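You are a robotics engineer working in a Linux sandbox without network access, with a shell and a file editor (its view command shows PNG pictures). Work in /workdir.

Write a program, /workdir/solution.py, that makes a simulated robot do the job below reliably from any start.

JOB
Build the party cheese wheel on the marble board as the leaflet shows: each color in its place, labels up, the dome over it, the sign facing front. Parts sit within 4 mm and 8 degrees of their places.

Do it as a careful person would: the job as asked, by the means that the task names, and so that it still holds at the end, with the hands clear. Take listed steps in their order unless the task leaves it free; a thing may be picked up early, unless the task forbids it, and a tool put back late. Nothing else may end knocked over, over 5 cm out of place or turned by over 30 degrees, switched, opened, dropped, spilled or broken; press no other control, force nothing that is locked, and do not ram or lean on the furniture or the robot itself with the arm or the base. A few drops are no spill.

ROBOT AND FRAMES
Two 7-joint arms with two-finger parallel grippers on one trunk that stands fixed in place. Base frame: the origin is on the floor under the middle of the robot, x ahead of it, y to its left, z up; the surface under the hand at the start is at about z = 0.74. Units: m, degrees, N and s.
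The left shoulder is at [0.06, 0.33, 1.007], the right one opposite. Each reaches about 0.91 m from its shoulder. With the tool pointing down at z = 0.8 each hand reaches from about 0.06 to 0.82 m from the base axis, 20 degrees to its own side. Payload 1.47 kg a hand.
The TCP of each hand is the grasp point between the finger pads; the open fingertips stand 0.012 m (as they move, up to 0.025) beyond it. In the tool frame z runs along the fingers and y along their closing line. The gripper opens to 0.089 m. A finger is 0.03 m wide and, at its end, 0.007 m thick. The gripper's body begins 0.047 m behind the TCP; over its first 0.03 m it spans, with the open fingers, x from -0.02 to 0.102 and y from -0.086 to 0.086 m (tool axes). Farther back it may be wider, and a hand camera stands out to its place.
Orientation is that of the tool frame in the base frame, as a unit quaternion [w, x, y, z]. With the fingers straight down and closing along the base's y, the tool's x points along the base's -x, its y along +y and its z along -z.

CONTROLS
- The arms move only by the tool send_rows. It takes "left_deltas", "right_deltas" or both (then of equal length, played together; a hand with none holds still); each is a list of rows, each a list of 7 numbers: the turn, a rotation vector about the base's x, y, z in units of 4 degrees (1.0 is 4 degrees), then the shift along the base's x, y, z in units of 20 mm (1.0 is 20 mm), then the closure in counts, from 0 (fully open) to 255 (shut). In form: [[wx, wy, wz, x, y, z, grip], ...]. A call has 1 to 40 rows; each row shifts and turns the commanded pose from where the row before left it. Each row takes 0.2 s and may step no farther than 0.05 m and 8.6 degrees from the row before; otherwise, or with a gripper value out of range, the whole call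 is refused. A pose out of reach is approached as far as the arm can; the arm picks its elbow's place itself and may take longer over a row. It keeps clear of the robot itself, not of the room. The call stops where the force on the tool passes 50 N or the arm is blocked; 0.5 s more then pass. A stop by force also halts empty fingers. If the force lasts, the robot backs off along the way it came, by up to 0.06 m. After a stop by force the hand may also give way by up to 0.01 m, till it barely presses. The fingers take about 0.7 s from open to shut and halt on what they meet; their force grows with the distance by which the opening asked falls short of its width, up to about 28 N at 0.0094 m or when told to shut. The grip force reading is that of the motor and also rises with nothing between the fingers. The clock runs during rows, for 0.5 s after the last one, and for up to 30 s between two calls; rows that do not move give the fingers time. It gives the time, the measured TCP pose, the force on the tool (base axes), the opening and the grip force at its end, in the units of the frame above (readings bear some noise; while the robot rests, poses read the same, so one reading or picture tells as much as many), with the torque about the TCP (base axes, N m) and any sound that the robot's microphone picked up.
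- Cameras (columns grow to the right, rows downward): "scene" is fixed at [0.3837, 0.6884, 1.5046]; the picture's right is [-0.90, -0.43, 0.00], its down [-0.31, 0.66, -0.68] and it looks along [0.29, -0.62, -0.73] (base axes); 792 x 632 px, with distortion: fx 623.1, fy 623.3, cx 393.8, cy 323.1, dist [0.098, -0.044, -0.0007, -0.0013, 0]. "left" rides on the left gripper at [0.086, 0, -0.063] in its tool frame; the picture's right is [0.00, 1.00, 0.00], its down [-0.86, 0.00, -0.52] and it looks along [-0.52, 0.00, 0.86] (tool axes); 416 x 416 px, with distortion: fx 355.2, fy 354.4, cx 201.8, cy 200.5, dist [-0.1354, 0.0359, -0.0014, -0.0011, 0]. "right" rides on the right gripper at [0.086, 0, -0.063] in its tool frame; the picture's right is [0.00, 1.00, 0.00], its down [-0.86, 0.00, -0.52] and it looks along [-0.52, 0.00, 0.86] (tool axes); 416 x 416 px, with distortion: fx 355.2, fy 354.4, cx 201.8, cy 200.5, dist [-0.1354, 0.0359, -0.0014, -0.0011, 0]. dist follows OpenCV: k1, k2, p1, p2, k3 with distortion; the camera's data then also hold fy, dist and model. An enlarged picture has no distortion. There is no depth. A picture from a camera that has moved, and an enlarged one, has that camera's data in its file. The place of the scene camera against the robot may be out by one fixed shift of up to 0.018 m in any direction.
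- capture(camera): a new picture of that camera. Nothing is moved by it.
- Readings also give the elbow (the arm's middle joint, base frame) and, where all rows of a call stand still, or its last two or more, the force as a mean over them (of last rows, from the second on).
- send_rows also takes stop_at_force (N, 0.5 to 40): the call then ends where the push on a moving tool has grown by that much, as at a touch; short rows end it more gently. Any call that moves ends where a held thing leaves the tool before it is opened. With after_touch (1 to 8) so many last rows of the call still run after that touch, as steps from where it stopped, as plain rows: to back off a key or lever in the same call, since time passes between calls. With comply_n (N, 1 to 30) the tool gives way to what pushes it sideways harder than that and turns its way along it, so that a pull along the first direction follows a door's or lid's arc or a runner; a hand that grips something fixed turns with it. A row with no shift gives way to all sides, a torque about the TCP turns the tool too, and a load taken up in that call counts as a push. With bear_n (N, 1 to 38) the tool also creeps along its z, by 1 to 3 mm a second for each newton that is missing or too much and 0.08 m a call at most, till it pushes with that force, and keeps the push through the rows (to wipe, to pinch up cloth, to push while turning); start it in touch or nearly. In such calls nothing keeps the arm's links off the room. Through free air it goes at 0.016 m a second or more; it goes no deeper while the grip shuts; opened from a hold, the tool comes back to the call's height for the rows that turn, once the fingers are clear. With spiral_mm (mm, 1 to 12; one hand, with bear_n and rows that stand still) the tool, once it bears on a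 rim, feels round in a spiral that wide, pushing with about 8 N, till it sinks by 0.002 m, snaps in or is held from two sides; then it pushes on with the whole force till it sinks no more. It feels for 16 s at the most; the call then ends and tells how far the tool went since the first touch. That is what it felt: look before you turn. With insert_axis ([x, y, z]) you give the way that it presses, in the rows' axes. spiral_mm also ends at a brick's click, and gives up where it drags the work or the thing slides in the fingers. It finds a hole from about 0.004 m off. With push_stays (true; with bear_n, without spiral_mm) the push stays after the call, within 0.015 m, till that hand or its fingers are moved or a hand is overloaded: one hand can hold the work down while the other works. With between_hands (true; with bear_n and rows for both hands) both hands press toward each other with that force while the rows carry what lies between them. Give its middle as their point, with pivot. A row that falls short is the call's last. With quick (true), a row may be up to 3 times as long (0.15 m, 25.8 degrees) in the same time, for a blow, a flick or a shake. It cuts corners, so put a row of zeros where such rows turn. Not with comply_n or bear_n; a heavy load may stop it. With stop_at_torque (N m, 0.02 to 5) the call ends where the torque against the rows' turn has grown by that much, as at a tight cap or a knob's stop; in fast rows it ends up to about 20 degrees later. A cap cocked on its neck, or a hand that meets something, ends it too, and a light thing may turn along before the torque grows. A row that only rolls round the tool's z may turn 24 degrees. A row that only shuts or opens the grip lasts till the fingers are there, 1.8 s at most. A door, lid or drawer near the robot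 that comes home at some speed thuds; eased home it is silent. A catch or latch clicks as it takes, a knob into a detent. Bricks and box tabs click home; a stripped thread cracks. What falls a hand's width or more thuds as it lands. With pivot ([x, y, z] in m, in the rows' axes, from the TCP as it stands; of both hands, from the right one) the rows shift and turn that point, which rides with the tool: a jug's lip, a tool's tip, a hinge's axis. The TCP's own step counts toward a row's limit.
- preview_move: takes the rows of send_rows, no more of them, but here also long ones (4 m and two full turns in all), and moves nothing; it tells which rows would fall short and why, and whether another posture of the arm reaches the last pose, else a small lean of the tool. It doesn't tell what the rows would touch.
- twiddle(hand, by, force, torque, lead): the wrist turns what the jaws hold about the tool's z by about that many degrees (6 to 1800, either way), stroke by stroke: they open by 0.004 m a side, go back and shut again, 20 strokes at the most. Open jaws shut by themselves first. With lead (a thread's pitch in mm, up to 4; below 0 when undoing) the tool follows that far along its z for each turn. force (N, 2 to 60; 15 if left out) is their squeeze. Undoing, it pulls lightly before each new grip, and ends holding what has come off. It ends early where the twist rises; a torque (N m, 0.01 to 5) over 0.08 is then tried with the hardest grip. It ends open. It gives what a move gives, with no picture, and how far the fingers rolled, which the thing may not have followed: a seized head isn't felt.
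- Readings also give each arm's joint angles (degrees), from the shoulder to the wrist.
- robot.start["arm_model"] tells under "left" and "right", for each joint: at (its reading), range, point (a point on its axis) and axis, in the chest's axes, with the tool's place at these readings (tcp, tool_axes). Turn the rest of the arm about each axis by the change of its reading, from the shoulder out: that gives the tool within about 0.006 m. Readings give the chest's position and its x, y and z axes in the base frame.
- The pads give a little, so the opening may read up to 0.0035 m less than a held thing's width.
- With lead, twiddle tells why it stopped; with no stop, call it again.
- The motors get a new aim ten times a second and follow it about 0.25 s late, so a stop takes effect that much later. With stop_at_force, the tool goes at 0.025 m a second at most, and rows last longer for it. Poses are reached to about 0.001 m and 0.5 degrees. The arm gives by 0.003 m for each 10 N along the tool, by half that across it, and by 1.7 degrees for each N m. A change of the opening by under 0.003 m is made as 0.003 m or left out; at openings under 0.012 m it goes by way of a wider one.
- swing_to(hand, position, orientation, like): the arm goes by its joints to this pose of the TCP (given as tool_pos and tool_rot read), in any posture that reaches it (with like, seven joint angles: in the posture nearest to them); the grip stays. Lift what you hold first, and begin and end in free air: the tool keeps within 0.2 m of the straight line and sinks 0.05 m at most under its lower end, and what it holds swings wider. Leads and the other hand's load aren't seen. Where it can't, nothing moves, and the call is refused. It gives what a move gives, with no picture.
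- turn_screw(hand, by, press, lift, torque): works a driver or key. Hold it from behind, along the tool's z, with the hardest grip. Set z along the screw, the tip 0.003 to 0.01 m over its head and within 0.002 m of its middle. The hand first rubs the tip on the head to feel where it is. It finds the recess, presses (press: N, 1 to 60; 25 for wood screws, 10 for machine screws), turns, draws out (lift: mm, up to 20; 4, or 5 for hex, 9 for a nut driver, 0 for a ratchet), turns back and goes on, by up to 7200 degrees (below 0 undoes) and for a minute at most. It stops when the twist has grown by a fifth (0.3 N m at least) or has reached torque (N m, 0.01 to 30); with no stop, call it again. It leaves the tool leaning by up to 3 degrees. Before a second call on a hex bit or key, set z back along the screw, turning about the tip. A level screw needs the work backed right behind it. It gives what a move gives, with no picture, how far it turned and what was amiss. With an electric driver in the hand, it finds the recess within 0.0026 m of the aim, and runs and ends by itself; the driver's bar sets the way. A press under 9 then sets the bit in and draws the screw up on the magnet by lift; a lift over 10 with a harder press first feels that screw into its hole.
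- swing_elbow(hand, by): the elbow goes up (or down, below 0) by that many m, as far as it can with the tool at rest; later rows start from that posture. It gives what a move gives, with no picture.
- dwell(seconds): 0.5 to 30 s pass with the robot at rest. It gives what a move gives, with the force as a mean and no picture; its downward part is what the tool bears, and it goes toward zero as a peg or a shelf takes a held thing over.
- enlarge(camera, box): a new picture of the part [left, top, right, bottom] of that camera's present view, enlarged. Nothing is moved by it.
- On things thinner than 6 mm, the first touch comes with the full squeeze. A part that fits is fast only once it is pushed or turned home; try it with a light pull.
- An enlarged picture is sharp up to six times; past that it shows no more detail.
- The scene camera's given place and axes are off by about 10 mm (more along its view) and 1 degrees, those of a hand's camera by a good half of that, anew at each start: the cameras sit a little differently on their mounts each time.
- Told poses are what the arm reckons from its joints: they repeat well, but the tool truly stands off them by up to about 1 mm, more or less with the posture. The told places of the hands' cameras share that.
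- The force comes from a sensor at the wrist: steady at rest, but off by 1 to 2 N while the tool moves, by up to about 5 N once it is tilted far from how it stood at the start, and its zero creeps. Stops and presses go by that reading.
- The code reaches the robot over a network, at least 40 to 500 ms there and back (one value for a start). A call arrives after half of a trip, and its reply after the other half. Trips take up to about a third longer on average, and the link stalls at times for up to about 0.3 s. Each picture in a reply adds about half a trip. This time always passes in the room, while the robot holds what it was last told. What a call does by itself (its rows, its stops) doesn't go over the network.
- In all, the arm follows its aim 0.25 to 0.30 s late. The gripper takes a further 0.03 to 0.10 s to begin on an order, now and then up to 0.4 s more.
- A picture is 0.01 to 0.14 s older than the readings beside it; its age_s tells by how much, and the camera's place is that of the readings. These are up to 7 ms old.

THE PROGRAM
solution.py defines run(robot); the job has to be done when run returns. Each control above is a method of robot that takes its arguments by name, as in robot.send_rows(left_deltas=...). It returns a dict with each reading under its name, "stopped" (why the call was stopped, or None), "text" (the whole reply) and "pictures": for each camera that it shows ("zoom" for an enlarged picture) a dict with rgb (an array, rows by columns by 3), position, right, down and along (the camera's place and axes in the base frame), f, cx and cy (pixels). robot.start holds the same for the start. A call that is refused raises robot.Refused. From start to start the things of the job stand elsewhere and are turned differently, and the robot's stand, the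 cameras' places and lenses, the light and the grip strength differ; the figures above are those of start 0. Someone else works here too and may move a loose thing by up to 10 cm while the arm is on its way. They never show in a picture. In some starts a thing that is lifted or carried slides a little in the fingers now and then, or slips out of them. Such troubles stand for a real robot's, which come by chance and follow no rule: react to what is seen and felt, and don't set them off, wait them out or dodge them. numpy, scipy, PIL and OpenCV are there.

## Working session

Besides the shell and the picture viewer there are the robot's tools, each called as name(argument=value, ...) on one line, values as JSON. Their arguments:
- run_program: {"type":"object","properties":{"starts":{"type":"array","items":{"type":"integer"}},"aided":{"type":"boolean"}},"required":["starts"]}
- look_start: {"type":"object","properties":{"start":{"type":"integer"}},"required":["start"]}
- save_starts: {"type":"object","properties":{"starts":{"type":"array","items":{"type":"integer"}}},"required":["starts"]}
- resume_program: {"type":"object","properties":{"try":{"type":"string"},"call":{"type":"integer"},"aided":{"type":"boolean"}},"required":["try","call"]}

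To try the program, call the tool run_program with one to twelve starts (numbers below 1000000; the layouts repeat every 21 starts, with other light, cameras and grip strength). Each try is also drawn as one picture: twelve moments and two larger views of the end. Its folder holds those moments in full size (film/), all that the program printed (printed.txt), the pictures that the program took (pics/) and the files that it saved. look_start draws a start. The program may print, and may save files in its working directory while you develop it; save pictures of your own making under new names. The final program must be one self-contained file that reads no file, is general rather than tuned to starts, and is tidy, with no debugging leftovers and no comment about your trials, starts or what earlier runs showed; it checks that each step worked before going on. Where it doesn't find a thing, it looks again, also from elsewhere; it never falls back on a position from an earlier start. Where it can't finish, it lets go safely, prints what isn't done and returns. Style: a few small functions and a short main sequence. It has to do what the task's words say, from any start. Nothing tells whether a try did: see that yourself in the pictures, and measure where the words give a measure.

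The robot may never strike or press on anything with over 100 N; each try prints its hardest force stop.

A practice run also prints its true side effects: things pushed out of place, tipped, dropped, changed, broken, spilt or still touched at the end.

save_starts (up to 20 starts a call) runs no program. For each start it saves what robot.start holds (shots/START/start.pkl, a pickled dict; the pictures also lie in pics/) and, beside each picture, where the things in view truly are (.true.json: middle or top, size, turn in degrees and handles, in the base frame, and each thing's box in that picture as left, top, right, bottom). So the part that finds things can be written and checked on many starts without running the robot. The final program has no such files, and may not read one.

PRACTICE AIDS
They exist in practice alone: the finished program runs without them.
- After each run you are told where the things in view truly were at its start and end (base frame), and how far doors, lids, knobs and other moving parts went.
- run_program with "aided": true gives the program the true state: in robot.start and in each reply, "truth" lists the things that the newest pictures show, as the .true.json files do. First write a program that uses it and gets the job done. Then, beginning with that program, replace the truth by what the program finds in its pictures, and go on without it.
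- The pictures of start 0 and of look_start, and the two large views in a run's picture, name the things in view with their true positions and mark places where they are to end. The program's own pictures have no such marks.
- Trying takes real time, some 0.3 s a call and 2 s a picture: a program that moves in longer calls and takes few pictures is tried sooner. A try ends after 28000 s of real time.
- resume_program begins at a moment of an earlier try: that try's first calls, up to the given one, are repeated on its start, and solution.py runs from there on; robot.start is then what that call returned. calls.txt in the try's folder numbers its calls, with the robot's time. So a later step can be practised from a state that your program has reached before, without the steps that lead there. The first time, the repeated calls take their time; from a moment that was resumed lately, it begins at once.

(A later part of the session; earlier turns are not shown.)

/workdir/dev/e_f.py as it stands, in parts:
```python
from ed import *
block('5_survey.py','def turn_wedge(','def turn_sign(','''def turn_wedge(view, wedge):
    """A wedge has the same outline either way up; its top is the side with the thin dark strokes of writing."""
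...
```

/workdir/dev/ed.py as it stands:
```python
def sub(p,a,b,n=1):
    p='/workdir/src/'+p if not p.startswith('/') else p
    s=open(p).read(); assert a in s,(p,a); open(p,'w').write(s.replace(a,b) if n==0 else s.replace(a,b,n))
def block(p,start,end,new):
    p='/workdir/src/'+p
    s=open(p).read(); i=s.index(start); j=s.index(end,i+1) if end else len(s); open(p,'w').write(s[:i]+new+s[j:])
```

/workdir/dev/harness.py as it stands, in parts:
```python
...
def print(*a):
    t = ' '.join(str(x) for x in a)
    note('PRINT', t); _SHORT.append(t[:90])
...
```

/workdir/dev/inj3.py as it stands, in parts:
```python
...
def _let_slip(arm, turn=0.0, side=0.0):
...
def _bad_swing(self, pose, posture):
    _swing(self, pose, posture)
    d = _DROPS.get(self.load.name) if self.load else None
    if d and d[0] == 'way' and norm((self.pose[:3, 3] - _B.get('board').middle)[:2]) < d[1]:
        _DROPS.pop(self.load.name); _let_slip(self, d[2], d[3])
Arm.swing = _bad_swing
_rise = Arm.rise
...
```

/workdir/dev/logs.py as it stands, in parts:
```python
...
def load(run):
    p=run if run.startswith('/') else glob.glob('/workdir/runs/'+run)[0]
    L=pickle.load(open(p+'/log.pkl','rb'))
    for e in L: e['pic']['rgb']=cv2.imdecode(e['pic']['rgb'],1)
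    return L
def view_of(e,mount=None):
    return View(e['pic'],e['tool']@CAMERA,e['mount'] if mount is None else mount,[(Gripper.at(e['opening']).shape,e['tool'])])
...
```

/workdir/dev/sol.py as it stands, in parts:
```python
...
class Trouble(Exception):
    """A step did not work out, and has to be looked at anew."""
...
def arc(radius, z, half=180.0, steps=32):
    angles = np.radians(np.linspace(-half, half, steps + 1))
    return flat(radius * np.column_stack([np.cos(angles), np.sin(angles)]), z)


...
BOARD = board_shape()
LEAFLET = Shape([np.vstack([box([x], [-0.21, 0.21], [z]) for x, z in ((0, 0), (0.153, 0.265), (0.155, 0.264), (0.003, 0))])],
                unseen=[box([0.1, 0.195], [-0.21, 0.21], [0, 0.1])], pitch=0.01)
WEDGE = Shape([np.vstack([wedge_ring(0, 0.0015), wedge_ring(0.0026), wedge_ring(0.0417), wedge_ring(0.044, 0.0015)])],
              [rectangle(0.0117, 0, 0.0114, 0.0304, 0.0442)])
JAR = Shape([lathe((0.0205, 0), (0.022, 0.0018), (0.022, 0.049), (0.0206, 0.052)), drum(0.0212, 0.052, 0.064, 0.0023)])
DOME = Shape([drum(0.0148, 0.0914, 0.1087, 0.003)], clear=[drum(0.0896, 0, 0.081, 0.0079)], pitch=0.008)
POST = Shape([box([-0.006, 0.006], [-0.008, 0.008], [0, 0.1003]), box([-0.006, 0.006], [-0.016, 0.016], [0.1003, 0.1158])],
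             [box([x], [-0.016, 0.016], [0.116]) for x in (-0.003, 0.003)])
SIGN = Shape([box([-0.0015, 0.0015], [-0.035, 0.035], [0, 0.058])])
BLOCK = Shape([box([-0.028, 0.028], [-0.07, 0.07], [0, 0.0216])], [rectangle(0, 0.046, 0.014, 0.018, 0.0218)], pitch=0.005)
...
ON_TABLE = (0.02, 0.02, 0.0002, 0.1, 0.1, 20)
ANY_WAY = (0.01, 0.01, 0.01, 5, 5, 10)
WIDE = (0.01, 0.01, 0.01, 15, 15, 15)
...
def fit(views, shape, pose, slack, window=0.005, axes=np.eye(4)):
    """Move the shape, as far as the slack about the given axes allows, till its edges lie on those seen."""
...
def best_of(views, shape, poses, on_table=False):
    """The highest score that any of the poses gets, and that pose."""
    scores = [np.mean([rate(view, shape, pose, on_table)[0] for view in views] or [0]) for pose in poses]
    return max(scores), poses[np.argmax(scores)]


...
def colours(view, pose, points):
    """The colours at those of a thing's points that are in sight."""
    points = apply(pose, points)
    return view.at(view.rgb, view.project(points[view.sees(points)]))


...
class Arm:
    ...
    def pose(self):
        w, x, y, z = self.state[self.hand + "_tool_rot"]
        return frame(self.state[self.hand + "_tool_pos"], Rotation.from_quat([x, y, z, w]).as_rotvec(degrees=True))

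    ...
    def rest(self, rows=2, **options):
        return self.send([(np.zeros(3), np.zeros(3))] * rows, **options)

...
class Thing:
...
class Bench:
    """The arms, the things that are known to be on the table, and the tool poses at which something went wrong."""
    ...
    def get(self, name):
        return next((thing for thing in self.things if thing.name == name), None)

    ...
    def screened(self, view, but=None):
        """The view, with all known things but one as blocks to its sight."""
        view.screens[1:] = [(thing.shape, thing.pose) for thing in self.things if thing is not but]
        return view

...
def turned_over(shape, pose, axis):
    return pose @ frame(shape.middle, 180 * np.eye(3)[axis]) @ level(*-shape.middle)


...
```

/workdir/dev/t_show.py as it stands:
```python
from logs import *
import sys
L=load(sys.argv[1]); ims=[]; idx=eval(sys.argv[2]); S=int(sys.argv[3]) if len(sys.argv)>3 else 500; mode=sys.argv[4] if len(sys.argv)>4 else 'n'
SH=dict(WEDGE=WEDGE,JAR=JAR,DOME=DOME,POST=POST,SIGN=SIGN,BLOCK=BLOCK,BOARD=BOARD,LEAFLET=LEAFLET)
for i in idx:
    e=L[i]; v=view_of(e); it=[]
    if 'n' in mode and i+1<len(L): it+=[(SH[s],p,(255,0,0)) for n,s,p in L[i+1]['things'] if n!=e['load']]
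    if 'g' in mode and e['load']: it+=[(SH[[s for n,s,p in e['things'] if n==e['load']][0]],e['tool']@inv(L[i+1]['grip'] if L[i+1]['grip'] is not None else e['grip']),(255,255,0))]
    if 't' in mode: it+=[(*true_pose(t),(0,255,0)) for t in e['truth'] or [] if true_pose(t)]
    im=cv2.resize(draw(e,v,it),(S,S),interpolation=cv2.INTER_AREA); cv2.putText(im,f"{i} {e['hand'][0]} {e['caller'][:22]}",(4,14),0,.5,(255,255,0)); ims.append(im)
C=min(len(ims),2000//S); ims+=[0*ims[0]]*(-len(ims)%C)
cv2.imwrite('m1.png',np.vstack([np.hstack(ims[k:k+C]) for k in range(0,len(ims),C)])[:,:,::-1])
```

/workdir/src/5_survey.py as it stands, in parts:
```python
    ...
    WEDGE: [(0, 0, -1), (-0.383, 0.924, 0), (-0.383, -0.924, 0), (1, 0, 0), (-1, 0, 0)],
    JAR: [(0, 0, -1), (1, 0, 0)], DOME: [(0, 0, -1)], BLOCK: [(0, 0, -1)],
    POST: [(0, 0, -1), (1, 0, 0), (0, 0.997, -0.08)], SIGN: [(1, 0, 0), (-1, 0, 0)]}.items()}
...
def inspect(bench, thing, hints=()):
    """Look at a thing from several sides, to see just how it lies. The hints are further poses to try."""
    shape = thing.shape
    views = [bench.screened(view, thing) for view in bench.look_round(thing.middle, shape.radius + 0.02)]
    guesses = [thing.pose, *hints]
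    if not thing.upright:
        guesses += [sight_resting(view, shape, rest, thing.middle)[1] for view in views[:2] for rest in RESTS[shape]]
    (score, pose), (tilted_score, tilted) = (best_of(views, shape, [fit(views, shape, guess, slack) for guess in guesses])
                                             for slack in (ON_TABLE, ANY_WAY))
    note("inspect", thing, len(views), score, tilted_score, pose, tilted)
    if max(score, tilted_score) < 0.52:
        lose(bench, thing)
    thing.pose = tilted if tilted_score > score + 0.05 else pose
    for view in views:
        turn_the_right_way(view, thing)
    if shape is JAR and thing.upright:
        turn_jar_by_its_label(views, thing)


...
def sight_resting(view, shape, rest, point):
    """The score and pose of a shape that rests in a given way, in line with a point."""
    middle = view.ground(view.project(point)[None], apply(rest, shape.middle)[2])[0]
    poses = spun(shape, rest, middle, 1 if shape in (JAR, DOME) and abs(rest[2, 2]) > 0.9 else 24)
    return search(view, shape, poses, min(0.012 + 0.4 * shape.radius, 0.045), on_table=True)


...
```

```bash
cd /workdir/dev && python3 - <<'E'
from ed import *
sub('5_survey.py',"DOME: [(0, 0, -1)], BLOCK","DOME: [(0, 0, -1), (0.13, 0, -0.99)], BLOCK")
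sub('5_survey.py',"abs(rest[2, 2]) > 0.9 else 24","abs(rest[2, 2]) > 0.999 else 24")
sub('5_survey.py',"""    (score, pose), (tilted_score, tilted) = (best_of(views, shape, [fit(views, shape, guess, slack) for guess in guesses])
                                             for slack in (ON_TABLE, ANY_WAY))
""","""    score, pose = best_of(views, shape, [fit(views, shape, guess, ON_TABLE) for guess in guesses])
    guesses += [fit(views, shape, guess, WIDE, 0.008) for guess in guesses]
    tilted_score, tilted = best_of(views, shape, [fit(views, shape, guess, ANY_WAY) for guess in guesses])
""")
sub('/workdir/dev/inj3.py',"_DROPS.pop(self.load.name); _let_slip(self, d[2], d[3])\nArm.swing","_DROPS.pop(self.load.name); _let_slip(self, d[2], d[3]); raise Trouble('injected slip')\nArm.swing")
E
./build.sh dev/inj3.py; cp -r ../src src_023
```

```text
(no output)
```

run_program(starts=[0,3,13,5,8,16], aided=true)

```text
start 0: the program ran to its end; ended at 978 s after 619 calls; force stops 0; side effects: none; picture: runs/023_start0/film.png
truly, at the start (base frame, m): edam cheese piece middle [0.631, -0.155, 0.762], turned 6.0 degrees; brie cheese piece middle [0.638, 0.313, 0.762], turned 101.0 degrees; sage cheese piece middle [0.467, -0.08, 0.762], turned 45.0 degrees; cheddar cheese piece middle [0.552, 0.412, 0.762], turned -73.0 degrees; pepper cheese piece middle [0.491, 0.214, 0.762], turned 127.0 degrees; swiss cheese piece middle [0.515, -0.24, 0.762], turned -141.0 degrees; wine cheese piece middle [0.663, -0.283, 0.762], turned -113.0 degrees; smoked cheese piece middle [0.715, 0.159, 0.762], turned 162.0 degrees; fig jam jar middle [0.597, -0.366, 0.772], turned -75.0 degrees; cheese dome middle [0.8, 0.36, 0.794], turned -89.0 degrees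; sign post middle [0.657, -0.347, 0.798], turned -152.0 degrees; wheel price sign middle [0.78, -0.335, 0.779], turned -94.0 degrees; marble board middle [0.668, 0.005, 0.763], turned -90.0 degrees
truly, at the end (base frame, m): edam cheese piece middle [0.596, 0.005, 0.782], turned -89.0 degrees; brie cheese piece middle [0.612, -0.033, 0.782], turned -45.0 degrees; sage cheese piece middle [0.65, -0.05, 0.782], turned 0.0 degrees; cheddar cheese piece middle [0.688, -0.033, 0.782], turned 45.0 degrees; pepper cheese piece middle [0.703, 0.005, 0.782], turned 90.0 degrees; swiss cheese piece middle [0.689, 0.044, 0.782], turned 135.0 degrees; wine cheese piece middle [0.65, 0.059, 0.782], turned 180.0 degrees; smoked cheese piece middle [0.613, 0.042, 0.782], turned -135.0 degrees; fig jam jar middle [0.65, 0.005, 0.792], turned -94.0 degrees; cheese dome middle [0.653, 0.103, 0.831], turned -81.0 degrees; wheel price sign middle [0.78, -0.335, 0.779], turned -94.0 degrees
pepper: injected slip | smoked: it is no longer where it was | wine: injected slip | dome: injected slip | Stopped: the dome was not found. | Not in place: dome, post, sign

start 3: the program ran to its end; ended at 1730 s after 989 calls; force stops 0; side effects: none; picture: runs/023_start3/film.png
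truly, at the start (base frame, m): edam cheese piece middle [0.539, -0.366, 0.762], turned -154.0 degrees; brie cheese piece middle [0.418, 0.195, 0.762], turned -113.0 degrees; sage cheese piece middle [0.747, -0.166, 0.762], turned -56.0 degrees; cheddar cheese piece middle [0.529, 0.411, 0.762], turned -50.0 degrees; pepper cheese piece middle [0.423, -0.11, 0.762], turned 61.0 degrees; swiss cheese piece middle [0.548, -0.159, 0.762], turned -166.0 degrees; wine cheese piece middle [0.647, -0.304, 0.762], turned -52.0 degrees; smoked cheese piece middle [0.525, 0.304, 0.762], turned 160.0 degrees; fig jam jar middle [0.801, -0.427, 0.772], turned -147.0 degrees; cheese dome middle [0.7, 0.337, 0.794], turned -91.0 degrees; sign post middle [0.646, -0.467, 0.798], turned 35.0 degrees; wheel price sign middle [0.731, -0.334, 0.779], turned -90.0 degrees; marble board middle [0.618, 0.005, 0.763], turned -90.0 degrees; sign block middle [0.73, -0.31, 0.751], turned -90.0 degrees
truly, at the end (base frame, m): edam cheese piece middle [0.546, 0.005, 0.782], turned -90.0 degrees; brie cheese piece middle [0.562, -0.034, 0.782], turned -45.0 degrees; sage cheese piece middle [0.6, -0.049, 0.782], turned 0.0 degrees; cheddar cheese piece middle [0.639, -0.033, 0.782], turned 45.0 degrees; pepper cheese piece middle [0.655, 0.006, 0.782], turned 90.0 degrees; swiss cheese piece middle [0.638, 0.043, 0.782], turned 135.0 degrees; wine cheese piece middle [0.6, 0.058, 0.782], turned -180.0 degrees; smoked cheese piece middle [0.562, 0.044, 0.782], turned -135.0 degrees; fig jam jar middle [0.6, 0.006, 0.792], turned -90.0 degrees; cheese dome middle [0.601, 0.004, 0.814], turned -179.0 degrees; sign post middle [0.722, 0.005, 0.822], turned 90.0 degrees; wheel price sign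 middle [0.721, 0.005, 0.897], turned -90.0 degrees
pepper: injected slip | edam: injected slip | edam: there is no room to grip it | edam: it is no longer where it was | edam: the arm was stopped on its way | dome: injected slip | sign: it is not seen in the fingers | The party wheel is built.

start 13: the program ran to its end; ended at 1509 s after 1037 calls; force stops 0; side effects: none; picture: runs/023_start13/film.png
truly, at the start (base frame, m): edam cheese piece middle [0.527, -0.362, 0.762], turned -85.0 degrees; brie cheese piece middle [0.399, -0.073, 0.762], turned -173.0 degrees; sage cheese piece middle [0.554, -0.485, 0.762], turned -150.0 degrees; cheddar cheese piece middle [0.408, 0.163, 0.762], turned -30.0 degrees; pepper cheese piece middle [0.459, 0.072, 0.762], turned 180.0 degrees; swiss cheese piece middle [0.632, -0.297, 0.762], turned -45.0 degrees; wine cheese piece middle [0.438, -0.272, 0.762], turned -159.0 degrees; smoked cheese piece middle [0.67, 0.091, 0.762], turned 23.0 degrees; fig jam jar middle [0.727, -0.26, 0.772], turned -58.0 degrees; cheese dome middle [0.847, 0.23, 0.794], turned -147.0 degrees; sign post middle [0.648, -0.377, 0.798], turned -94.0 degrees; wheel price sign middle [0.761, -0.471, 0.779], turned -79.0 degrees; marble board middle [0.618, -0.095, 0.763], turned -90.0 degrees
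truly, at the end (base frame, m): edam cheese piece middle [0.547, -0.095, 0.782], turned -90.0 degrees; brie cheese piece middle [0.562, -0.133, 0.782], turned -45.0 degrees; sage cheese piece middle [0.6, -0.149, 0.782], turned 0.0 degrees; cheddar cheese piece middle [0.639, -0.132, 0.782], turned 45.0 degrees; pepper cheese piece middle [0.655, -0.094, 0.782], turned 90.0 degrees; swiss cheese piece middle [0.638, -0.057, 0.782], turned 135.0 degrees; wine cheese piece middle [0.6, -0.041, 0.782], turned -180.0 degrees; smoked cheese piece middle [0.562, -0.057, 0.782], turned -135.0 degrees; fig jam jar middle [0.6, -0.094, 0.792], turned -89.0 degrees; cheese dome middle [0.601, -0.095, 0.814], turned 148.0 degrees; sign post middle [0.722, -0.095, 0.822], turned -90.0 degrees; wheel price sign middle [0.723, -0.095, 0.897], turned -90.0 degrees
swiss: it is no longer where it was | sage: injected slip | dome: the hand was stopped as it rose | post: injected slip | sign: it is not seen in the fingers | sign: the grip did not take | sign: the grip did not take | The party wheel is built.

start 5: the program ran to its end; ended at 772 s after 542 calls; force stops 0; side effects: none; picture: runs/023_start5/film.png
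truly, at the start (base frame, m): edam cheese piece middle [0.535, -0.57, 0.762], turned 41.0 degrees; brie cheese piece middle [0.401, 0.012, 0.762], turned 124.0 degrees; sage cheese piece middle [0.645, -0.46, 0.762], turned 169.0 degrees; cheddar cheese piece middle [0.392, -0.108, 0.762], turned -157.0 degrees; pepper cheese piece middle [0.51, 0.047, 0.762], turned -51.0 degrees; swiss cheese piece middle [0.523, -0.471, 0.762], turned 113.0 degrees; wine cheese piece middle [0.605, -0.371, 0.762], turned -119.0 degrees; smoked cheese piece middle [0.607, 0.047, 0.762], turned 82.0 degrees; fig jam jar middle [0.335, -0.205, 0.772], turned 111.0 degrees; cheese dome middle [0.884, 0.159, 0.794], turned 3.0 degrees; sign post middle [0.749, -0.317, 0.798], turned -131.0 degrees; wheel price sign middle [0.731, -0.484, 0.779], turned -90.0 degrees; marble board middle [0.618, -0.145, 0.763], turned -90.0 degrees; sign block middle [0.73, -0.46, 0.751], turned -90.0 degrees
truly, at the end (base frame, m): brie cheese piece middle [0.562, -0.183, 0.782], turned -45.0 degrees; cheddar cheese piece middle [0.639, -0.183, 0.782], turned 45.0 degrees; pepper cheese piece middle [0.654, -0.145, 0.782], turned 90.0 degrees; smoked cheese piece middle [0.562, -0.106, 0.782], turned -135.0 degrees; fig jam jar middle [0.335, -0.205, 0.772], turned 111.0 degrees; cheese dome middle [0.884, 0.159, 0.794], turned 3.0 degrees; sign post middle [0.749, -0.317, 0.798], turned -131.0 degrees; wheel price sign middle [0.731, -0.484, 0.779], turned -90.0 degrees; sign block middle [0.73, -0.46, 0.751], turned -90.0 degrees
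pepper: injected slip | wine: injected slip | Stopped: the wine was not found. | Not in place: wine, jar, dome, post, sign

start 8: the program ran to its end; ended at 1866 s after 992 calls; force stops 0; side effects: none; picture: runs/023_start8/film.png
truly, at the start (base frame, m): edam cheese piece middle [0.819, -0.39, 0.762], turned 47.0 degrees; brie cheese piece middle [0.409, 0.047, 0.762], turned 101.0 degrees; sage cheese piece middle [0.41, -0.347, 0.762], turned -71.0 degrees; cheddar cheese piece middle [0.489, 0.313, 0.762], turned 158.0 degrees; pepper cheese piece middle [0.729, 0.168, 0.762], turned 74.0 degrees; swiss cheese piece middle [0.543, -0.2, 0.762], turned -164.0 degrees; wine cheese piece middle [0.442, -0.164, 0.762], turned 69.0 degrees; smoked cheese piece middle [0.539, 0.172, 0.762], turned 7.0 degrees; fig jam jar middle [0.505, -0.276, 0.772], turned -162.0 degrees; cheese dome middle [0.668, 0.417, 0.794], turned 154.0 degrees; sign post middle [0.624, -0.348, 0.798], turned 50.0 degrees; wheel price sign middle [0.655, -0.259, 0.779], turned -94.0 degrees; marble board middle [0.618, 0.005, 0.763], turned -90.0 degrees; sign block middle [0.656, -0.235, 0.751], turned -94.0 degrees
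truly, at the end (base frame, m): edam cheese piece middle [0.546, 0.005, 0.782], turned -90.0 degrees; brie cheese piece middle [0.563, -0.033, 0.782], turned -45.0 degrees; sage cheese piece middle [0.6, -0.048, 0.782], turned 0.0 degrees; cheddar cheese piece middle [0.638, -0.034, 0.782], turned 45.0 degrees; pepper cheese piece middle [0.655, 0.005, 0.782], turned 88.0 degrees; swiss cheese piece middle [0.638, 0.045, 0.782], turned 135.0 degrees; wine cheese piece middle [0.6, 0.059, 0.782], turned 179.0 degrees; smoked cheese piece middle [0.562, 0.043, 0.782], turned -135.0 degrees; fig jam jar middle [0.6, 0.005, 0.792], turned -90.0 degrees; cheese dome middle [0.601, 0.004, 0.814], turned 155.0 degrees; sign post middle [0.722, 0.005, 0.822], turned 90.0 degrees; wheel price sign middle [0.721, 0.005, 0.897], turned -90.0 degrees
pepper: injected slip | smoked: injected slip | dome: injected slip | sign: it is not seen in the fingers | sign: it is no longer where it was | sign: it is no longer where it was | sign: it is no longer where it was | The party wheel is built.

start 16: the program ran to its end; ended at 1359 s after 944 calls; force stops 0; side effects: none; picture: runs/023_start16/film.png
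truly, at the start (base frame, m): edam cheese piece middle [0.464, -0.345, 0.762], turned -58.0 degrees; brie cheese piece middle [0.577, 0.252, 0.762], turned -175.0 degrees; sage cheese piece middle [0.75, -0.243, 0.762], turned 8.0 degrees; cheddar cheese piece middle [0.63, 0.164, 0.762], turned -69.0 degrees; pepper cheese piece middle [0.469, -0.1, 0.762], turned 142.0 degrees; swiss cheese piece middle [0.577, -0.315, 0.762], turned -161.0 degrees; wine cheese piece middle [0.452, -0.249, 0.762], turned 57.0 degrees; smoked cheese piece middle [0.487, 0.083, 0.762], turned -7.0 degrees; fig jam jar middle [0.887, -0.385, 0.772], turned -24.0 degrees; cheese dome middle [0.847, 0.353, 0.794], turned -63.0 degrees; sign post middle [0.617, -0.219, 0.798], turned 165.0 degrees; wheel price sign middle [0.761, -0.388, 0.779], turned -82.0 degrees; marble board middle [0.668, -0.045, 0.763], turned -90.0 degrees
truly, at the end (base frame, m): edam cheese piece middle [0.597, -0.045, 0.782], turned -90.0 degrees; brie cheese piece middle [0.612, -0.083, 0.782], turned -45.0 degrees; sage cheese piece middle [0.65, -0.099, 0.782], turned 0.0 degrees; cheddar cheese piece middle [0.688, -0.082, 0.782], turned 45.0 degrees; pepper cheese piece middle [0.705, -0.044, 0.782], turned 90.0 degrees; swiss cheese piece middle [0.689, -0.006, 0.782], turned 135.0 degrees; wine cheese piece middle [0.65, 0.008, 0.782], turned -180.0 degrees; smoked cheese piece middle [0.612, -0.007, 0.782], turned -135.0 degrees; fig jam jar middle [0.651, -0.045, 0.792], turned 85.0 degrees; cheese dome middle [0.651, -0.045, 0.814], turned -62.0 degrees; sign post middle [0.772, -0.045, 0.822], turned 90.0 degrees; wheel price sign middle [0.771, -0.045, 0.897], turned -90.0 degrees
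pepper: injected slip | cheddar: injected slip | jar: injected slip | sign: it is not seen in the fingers | sign: the grip did not take | sign: the grip did not take | sign: it is no longer where it was | The party wheel is built.
```

```bash
cd /workdir/runs; grep -n "jar\|JAR\|lid" 023_start16/notes.txt | cut -c1-230; echo; sed -n '/INJECT wine/,$p' 023_start5/notes.txt | cut -c1-230; echo; sed -n '/INJECT dome/,$p' 023_start0/notes.txt | cut -c1-230
```

```text
32:[c84 p29] identified [0.8996, -0.3862, 0.77] 0.04897 0.7744 JAR <887.7 -385.1 740.0 yaw -7.7 tilt 0.1>
163:[c460 p104] inspect jar 3 0.8869 0.8986 <886.8 -385.0 740.8 yaw -9.6 tilt 0.1> <886.8 -385.0 740.9 yaw -13.3 tilt 0.1>
164:[c460 p104] jar label 3 0.75 <886.8 -385.0 740.8 yaw -116.0 tilt 0.0>
165:[c460 p104] plan jar right 1 6.963 48 0.044 <878.1 -385.6 814.4 yaw -176.0 lean 30/0> <650.2 -45.2 760.0 yaw -179.9 tilt 0.0>
166:[c465 p105] locate jar 0.8644 <887.0 -385.3 740.8 yaw -116.0 tilt 0.1>
167:[c468 p106] locate jar 0.8129 <887.0 -385.2 740.7 yaw -116.0 tilt 0.2>
168:[c472 p106] gripped jar 0.0432 0.044
169:[c474 p107] in hand jar 0.8776 0.9088 0.9088 [-0.3869, -0.602, -0.3155] [0.4963, -1.0461, 0.8584]
170:[c477 p107] INJECT jar 0 0.005796 <701.4 -118.4 830.0 yaw -166.2 tilt 0.4>
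171:[c482 p107] PRINT jar: injected slip
172:[c489 p109] identified [0.7412, -0.2689, 0.77] 0.04782 0.6522 JAR <739.3 -264.3 740.0 yaw -4.5 tilt 0.1>
173:[c499 p112] inspect jar 3 0.7018 0.7114 <738.3 -262.1 740.3 yaw -3.6 tilt 0.1> <738.3 -261.6 741.3 yaw -5.1 tilt 1.3>
174:[c499 p112] jar label 3 0.75 <738.3 -262.1 740.3 yaw 90.0 tilt 0.0>
175:[c509 p115] inspect jar 3 0.694 0.6969 <738.0 -262.1 740.6 yaw 98.5 tilt 0.0> <738.5 -261.6 741.4 yaw 92.6 tilt 1.4>
176:[c509 p115] jar label 3 0.7444 <738.0 -262.1 740.6 yaw 90.0 tilt 0.0>
177:[c509 p115] plan jar right 1 4.781 192 0.044 <733.4 -262.1 816.1 yaw 180.0 lean 15/0> <650.2 -45.2 760.0 yaw -179.9 tilt 0.0>
178:[c513 p116] locate jar 0.7807 <737.3 -262.0 740.5 yaw 90.0 tilt 0.1>
179:[c516 p117] locate jar 0.756 <737.5 -261.7 740.4 yaw 90.0 tilt 0.2>
180:[c520 p117] gripped jar 0.0443 0.044
181:[c522 p118] in hand jar 0.6652 0.7224 0.7107 [-0.5353, -0.2046, -2.0684] [0.5424, -3.0851, 0.2451]
182:[c528 p119] in hand jar 0.6674 0.6827 0.6827 [0.2939, 0.0273, -0.2321] [0.1131, -0.0302, -0.0304]
184:[c536 p119] lowered jar 3.557 0 [0.2, -0.9, -0.5]
185:[c539 p120] locate jar 0.7712 <651.1 -44.9 760.1 yaw 179.9 tilt 0.0>
194:[c550 p129] locate jar 0.8934 <650.1 -46.6 760.2 yaw 179.9 tilt 0.1>

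[c430 p98] INJECT wine 0 0.0006772 <602.0 -194.1 858.9 yaw 112.3 tilt 0.1>
[c435 p98] PRINT wine: injected slip
[c458 p105] rummage WEDGE 5 1680 38 0.2806 <535.9 -141.5 762.7 yaw -2.2 tilt 75.5>
[c475 p110] identified [0.5939, -0.2567, 0.77] 0.04689 0 WEDGE <569.5 -283.4 740.0 yaw -2.2 tilt 0.0>
[c504 p118] rummage WEDGE 5 1662 32 0.5132 <599.3 -89.5 780.1 yaw -91.4 lean -10/8>
[c522 p122] identified [0.8508, -0.0184, 0.77] 0.05658 0.3295 BLOCK <858.6 -34.1 740.0 yaw -91.9 tilt 0.0>
[c523 p123] identified [0.8738, -0.0127, 0.77] 0.04442 0.3361 BLOCK <858.6 -34.1 740.0 yaw -92.0 tilt 0.0>
[c539 p126] PRINT Stopped: the wine was not found.
[c542 p126] PRINT Not in place: wine, jar, dome, post, sign
[c542 p126] calls 542 pictures 127 cpu 118

[c523 p124] INJECT dome 0 0.008828 <673.1 60.0 845.7 yaw 12.0 tilt 0.1>
[c525 p124]    truth fig jam  [0.651, 0.005, 0.792] -91 -> [0.65, 0.005, 0.792] -94 tilt 0
[c528 p124] PRINT dome: injected slip
[c550 p131] rummage DOME 5 1988 40 0.4582 <651.8 105.0 850.6 yaw -1.8 lean -2/-22>
[c590 p142] rummage DOME 4 1983 40 0.279 <647.2 106.5 859.2 yaw 166.0 lean 13/15>
[c617 p149] identified [0.9296, -0.245, 0.77] 0.07883 0.2809 WEDGE <910.3 -253.2 765.9 yaw 171.7 tilt 90.0>
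[c617 p149] PRINT Stopped: the dome was not found.
[c619 p149] PRINT Not in place: dome, post, sign
[c619 p149] calls 619 pictures 150 cpu 129
```

```bash
cd /workdir/dev; python3 t_show.py 023_start16 "[102,103,110,111]" 500 x; cp m1.png m2.png; python3 t_show.py 023_start5 "[101,102,103,104]" 500 x; cp m1.png m3.png; python3 t_show.py 023_start0 "[127,128,129,130]" 500 x; python3 -c "
import cv2,numpy as np
cv2.imwrite('m1.png',np.vstack([cv2.imread(f) for f in ('m2.png','m3.png','m1.png')]))"
```

```text
(no output)
```

View /workdir/dev/m1.png

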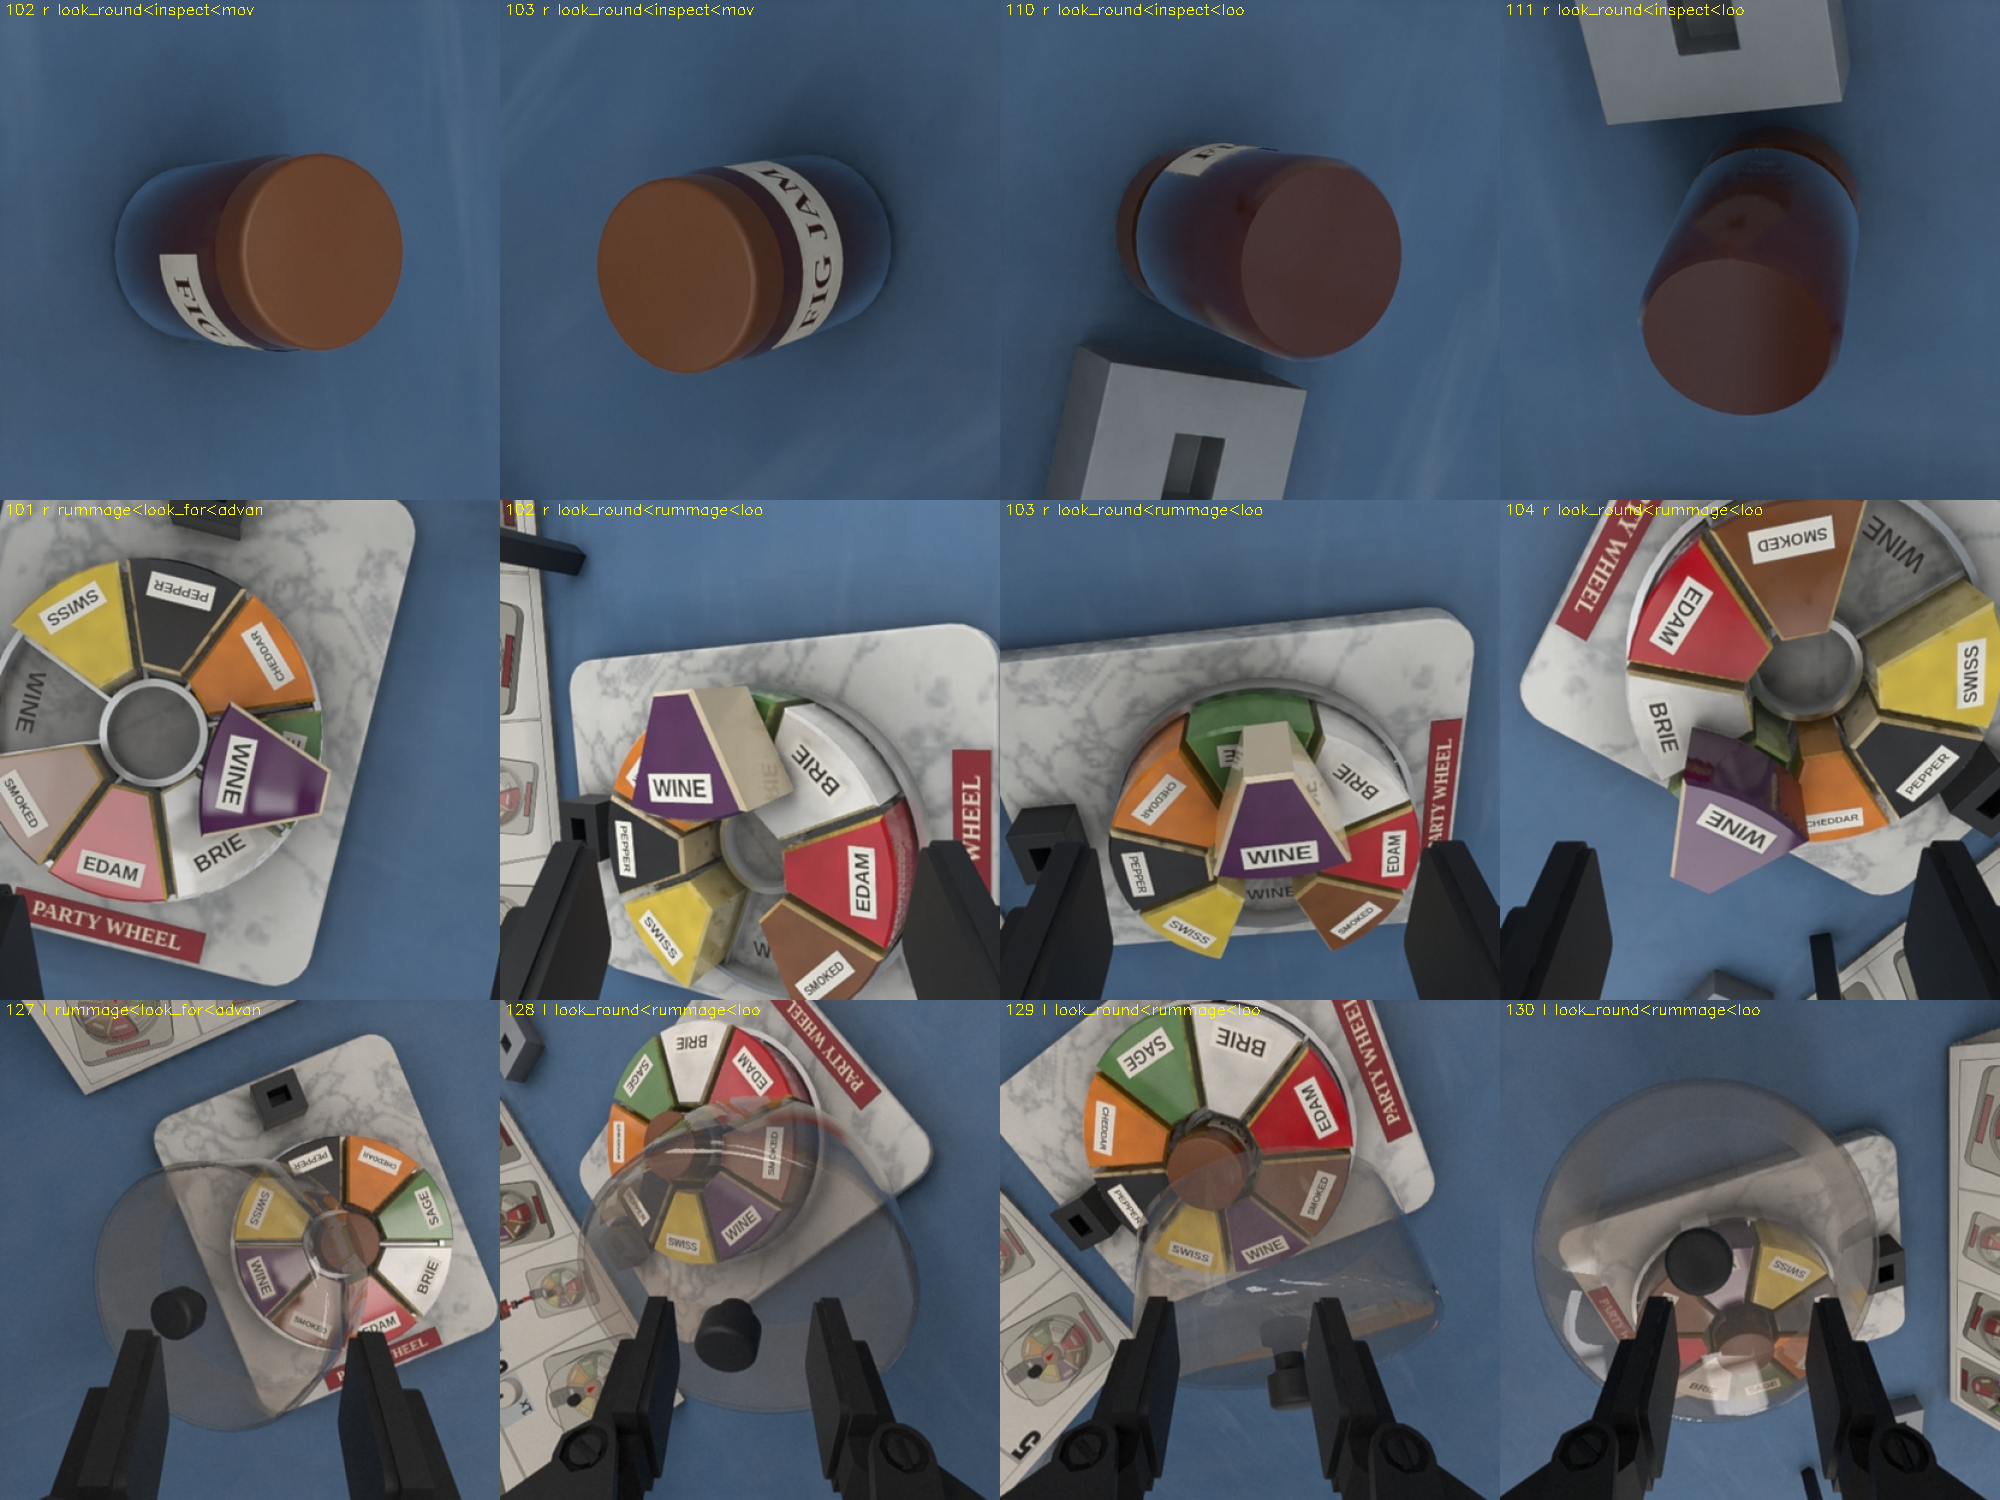

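```bash
cd /workdir/runs; for d in 01[0-9]_* 02*; do [ -f $d/notes.txt ] && grep -H -B3 "STOPPED.*\(left\|slip\|lost\)" $d/notes.txt | grep "gripped\|STOPPED\|in hand" | cut -c1-170; done | head -70
```

```text
013_start3/notes.txt-[c173 p38] gripped pepper 0.0516 0.052
013_start3/notes.txt:[c175 p38] STOPPED swing_to stopped (right hand): the held thing left the tool; the commanded pose is now the measured one
015_start3/notes.txt-[c165 p41] gripped cheddar 0.0516 0.052
015_start3/notes.txt:[c167 p41] STOPPED swing_to stopped (left hand): the held thing left the tool; the commanded pose is now the measured one
015_start3/notes.txt-[c214 p49] gripped sage 0.0516 0.052
015_start3/notes.txt:[c215 p49] STOPPED send_rows stopped in row 5 (right hand): the held thing left the tool; the commanded pose is now the measured one
015_start6/notes.txt-[c303 p62] gripped smoked 0.0516 0.052
015_start6/notes.txt:[c304 p62] STOPPED send_rows stopped in row 5 (left hand): the held thing left the tool; the commanded pose is now the measured one
016_start1/notes.txt-[c214 p53] gripped sage 0.0517 0.052
016_start1/notes.txt:[c215 p53] STOPPED send_rows stopped in row 5 (right hand): the held thing left the tool; the commanded pose is now the measured one
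017_start13/notes.txt-[c223 p54] gripped brie 0.0517 0.052
017_start13/notes.txt:[c224 p54] STOPPED send_rows stopped in row 5 (left hand): the held thing left the tool; the commanded pose is now the measured one
017_start15/notes.txt-[c173 p44] gripped cheddar 0.0515 0.052
017_start15/notes.txt:[c174 p44] STOPPED send_rows stopped in row 5 (left hand): the held thing left the tool; the commanded pose is now the measured one
018_start6/notes.txt-[c235 p60] gripped jar 0.0443 0.044
018_start6/notes.txt:[c236 p60] STOPPED send_rows stopped in row 5 (right hand): the held thing left the tool; the commanded pose is now the measured one
019_start7/notes.txt-[c190 p50] gripped swiss 0.0515 0.052
019_start7/notes.txt-[c192 p51] in hand swiss 0.8221 0.9555 0.9555 [0.4156, 0.1465, 0.3806] [0.0873, 0.0828, 0.1728]
019_start7/notes.txt:[c194 p51] STOPPED swing_to stopped (right hand): the held thing left the tool; the commanded pose is now the measured one
019_start7/notes.txt-[c278 p68] gripped post 0.032 0.032
019_start7/notes.txt:[c279 p68] STOPPED send_rows stopped in row 5 (right hand): the held thing left the tool; the commanded pose is now the measured one
020_start1/notes.txt-[c106 p35] gripped cheddar 0.0527 0.053
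020_start1/notes.txt-[c108 p36] in hand cheddar 0.9139 0.9139 0.9139 [-0.0, -0.0, -0.0] [0.0, 0.0, -0.0]
020_start1/notes.txt:[c109 p36] STOPPED swing_to stopped (right hand): the held thing left the tool; the commanded pose is now the measured one
020_start10/notes.txt-[c195 p51] gripped pepper 0.0517 0.052
020_start10/notes.txt-[c197 p52] in hand pepper 0.8297 0.8609 0.8609 [0.0625, -0.2265, -0.1687] [0.5031, 0.1246, 0.5191]
020_start10/notes.txt:[c198 p52] STOPPED swing_to stopped (right hand): the held thing left the tool; the commanded pose is now the measured one
020_start3/notes.txt-[c397 p91] gripped sign 0.0699 0.07
020_start3/notes.txt:[c398 p91] STOPPED send_rows stopped in row 5 (right hand): the held thing left the tool; the commanded pose is now the measured one
022_start10/notes.txt-[c499 p111] gripped smoked 0.0517 0.052
022_start10/notes.txt-[c501 p112] in hand smoked 0.9151 0.9586 0.9586 [0.6823, 0.2097, -0.1546] [-0.0202, 0.1945, 0.2514]
022_start10/notes.txt:[c503 p112] STOPPED swing_to stopped (left hand): the held thing left the tool; the commanded pose is now the measured one
022_start10/notes.txt-[c580 p128] gripped wine 0.0517 0.052
022_start10/notes.txt:[c581 p128] STOPPED send_rows stopped in row 5 (right hand): the held thing left the tool; the commanded pose is now the measured one
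023_start13/notes.txt-[c630 p142] gripped dome 0.0296 0.03
023_start13/notes.txt:[c631 p142] STOPPED send_rows stopped in row 5 (left hand): the held thing left the tool; the commanded pose is now the measured one
023_start3/notes.txt-[c569 p128] gripped edam 0.0516 0.052
023_start3/notes.txt-[c571 p129] in hand edam 0.824 0.9432 0.9432 [-0.8085, 0.1754, -0.0376] [0.3133, 0.0154, 0.1433]
023_start3/notes.txt:[c572 p129] STOPPED swing_to stopped (right hand): the held thing left the tool; the commanded pose is now the measured one
023_start3/notes.txt:[c573 p129] STOPPED send_rows stopped in row 1 (right hand): the held thing left the tool; the commanded pose is now the measured one
```

```bash
cd /workdir/dev && cat > t_jarflip.py <<'E'
from t_plan import *
import os
SH=dict(WEDGE=WEDGE,JAR=JAR,DOME=DOME,POST=POST,SIGN=SIGN,BLOCK=BLOCK,BOARD=BOARD,LEAFLET=LEAFLET)
for r in sorted(glob.glob('/workdir/runs/01[67]*')+glob.glob('/workdir/runs/02*')):
    if not os.path.exists(r+'/log.pkl'): continue
    N=[l for l in open(r+'/notes.txt') if ' inspect jar' in l]
    if not N: continue
    L=load(r)
    for l in N:
        w=l.split(); p=int(w[1][1:-1]); n=int(w[4])
        b=Bench(R); b.things=[Thing(n_,SH[s],p_) for n_,s,p_ in L[p]['things']]
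        th=b.get('jar')
        if abs(th.pose[2,2])<0.9: continue
        views=[b.screened(view_of(L[i]),th) for i in range(p-n+1,p+1)]
        a=best_of(views,JAR,[fit(views,JAR,th.pose,ON_TABLE)]); f=best_of(views,JAR,[fit(views,JAR,turned_over(JAR,th.pose,0),ON_TABLE)])
        tops=[np.median(colours(v,a[1],arc(0.012,0.064)),axis=0) for v in views]
        print(r[14:],p,n,round(a[0],2),round(f[0],2),[round(float((t[0]-t[2])/(t[0]+t[2])),2) for t in tops],[round(float((t[1]-t[2])/(t[1]+t[2])),2) for t in tops],flush=True)
E
python3 t_jarflip.py
```

```text
016_start1 83 3 0.9 0.69 [0.37, 0.38, 0.23] [0.16, 0.17, 0.08]
016_start8 75 4 0.86 0.67 [0.39, 0.37, 0.32, 0.29] [0.19, 0.17, 0.14, 0.12]
017_start10 82 4 0.85 0.67 [0.42, 0.38, 0.32, 0.36] [0.19, 0.16, 0.12, 0.15]
017_start11 79 4 0.8 0.64 [0.43, 0.44, 0.38, 0.35] [0.19, 0.2, 0.17, 0.15]
017_start12 73 3 0.82 0.67 [0.42, 0.4, 0.3] [0.21, 0.19, 0.12]
017_start13 80 4 0.78 0.66 [0.36, 0.34, 0.26, 0.27] [0.15, 0.13, 0.08, 0.09]
017_start14 90 4 0.83 0.67 [0.34, 0.35, 0.28, 0.26] [0.14, 0.15, 0.1, 0.1]
017_start15 80 4 0.87 0.69 [0.37, 0.36, 0.26, 0.29] [0.17, 0.16, 0.1, 0.11]
017_start16 84 3 0.88 0.7 [0.36, 0.36, 0.29] [0.17, 0.17, 0.12]
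017_start16 98 3 0.89 0.71 [0.37, 0.36, 0.29] [0.17, 0.17, 0.12]
017_start17 74 3 0.82 0.67 [0.37, 0.36, 0.28] [0.18, 0.17, 0.12]
017_start18 75 4 0.8 0.66 [0.34, 0.31, 0.23, 0.26] [0.16, 0.13, 0.09, 0.11]
017_start19 83 3 0.82 0.63 [0.39, 0.37, 0.26] [0.19, 0.17, 0.1]
017_start20 79 3 0.84 0.7 [0.39, 0.38, 0.24] [0.17, 0.17, 0.09]
017_start20 94 3 0.83 0.67 [0.39, 0.37, 0.24] [0.18, 0.16, 0.09]
017_start20 109 3 0.82 0.66 [0.38, 0.37, 0.24] [0.17, 0.16, 0.08]
017_start9 78 3 0.83 0.66 [0.38, 0.33, 0.28] [0.17, 0.14, 0.1]
022_start0 107 4 0.79 0.66 [0.37, 0.4, 0.31, 0.34] [0.16, 0.18, 0.12, 0.14]
022_start10 143 4 0.81 0.66 [0.41, 0.38, 0.32, 0.34] [0.19, 0.17, 0.13, 0.13]
022_start18 103 4 0.83 0.67 [0.35, 0.31, 0.23, 0.26] [0.17, 0.13, 0.09, 0.1]
022_start18 127 4 0.87 0.68 [0.38, 0.39, 0.24, 0.29] [0.17, 0.19, 0.09, 0.12]
022_start3 113 3 0.82 0.67 [0.43, 0.42, 0.29] [0.2, 0.2, 0.11]
022_start7 134 4 0.81 0.66 [0.4, 0.4, 0.23, 0.33] [0.18, 0.19, 0.09, 0.14]
022_start7 168 4 0.78 0.65 [0.39, 0.38, 0.21, 0.41] [0.18, 0.18, 0.09, 0.2]
023_start0 107 4 0.76 0.63 [0.39, 0.4, 0.31, 0.36] [0.17, 0.18, 0.12, 0.15]
023_start13 126 4 0.83 0.69 [0.37, 0.34, 0.26, 0.27] [0.15, 0.14, 0.08, 0.09]
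023_start16 104 3 0.89 0.71 [0.37, 0.36, 0.29] [0.17, 0.17, 0.12]
023_start16 112 3 0.7 0.8 [0.17, 0.15, 0.08] [0.0, 0.0, -0.0]
023_start16 115 3 0.69 0.79 [0.18, 0.14, 0.08] [0.0, -0.0, -0.0]
023_start3 153 3 0.82 0.66 [0.42, 0.43, 0.29] [0.2, 0.2, 0.11]
023_start8 95 4 0.87 0.66 [0.39, 0.38, 0.33, 0.29] [0.19, 0.18, 0.14, 0.12]
```

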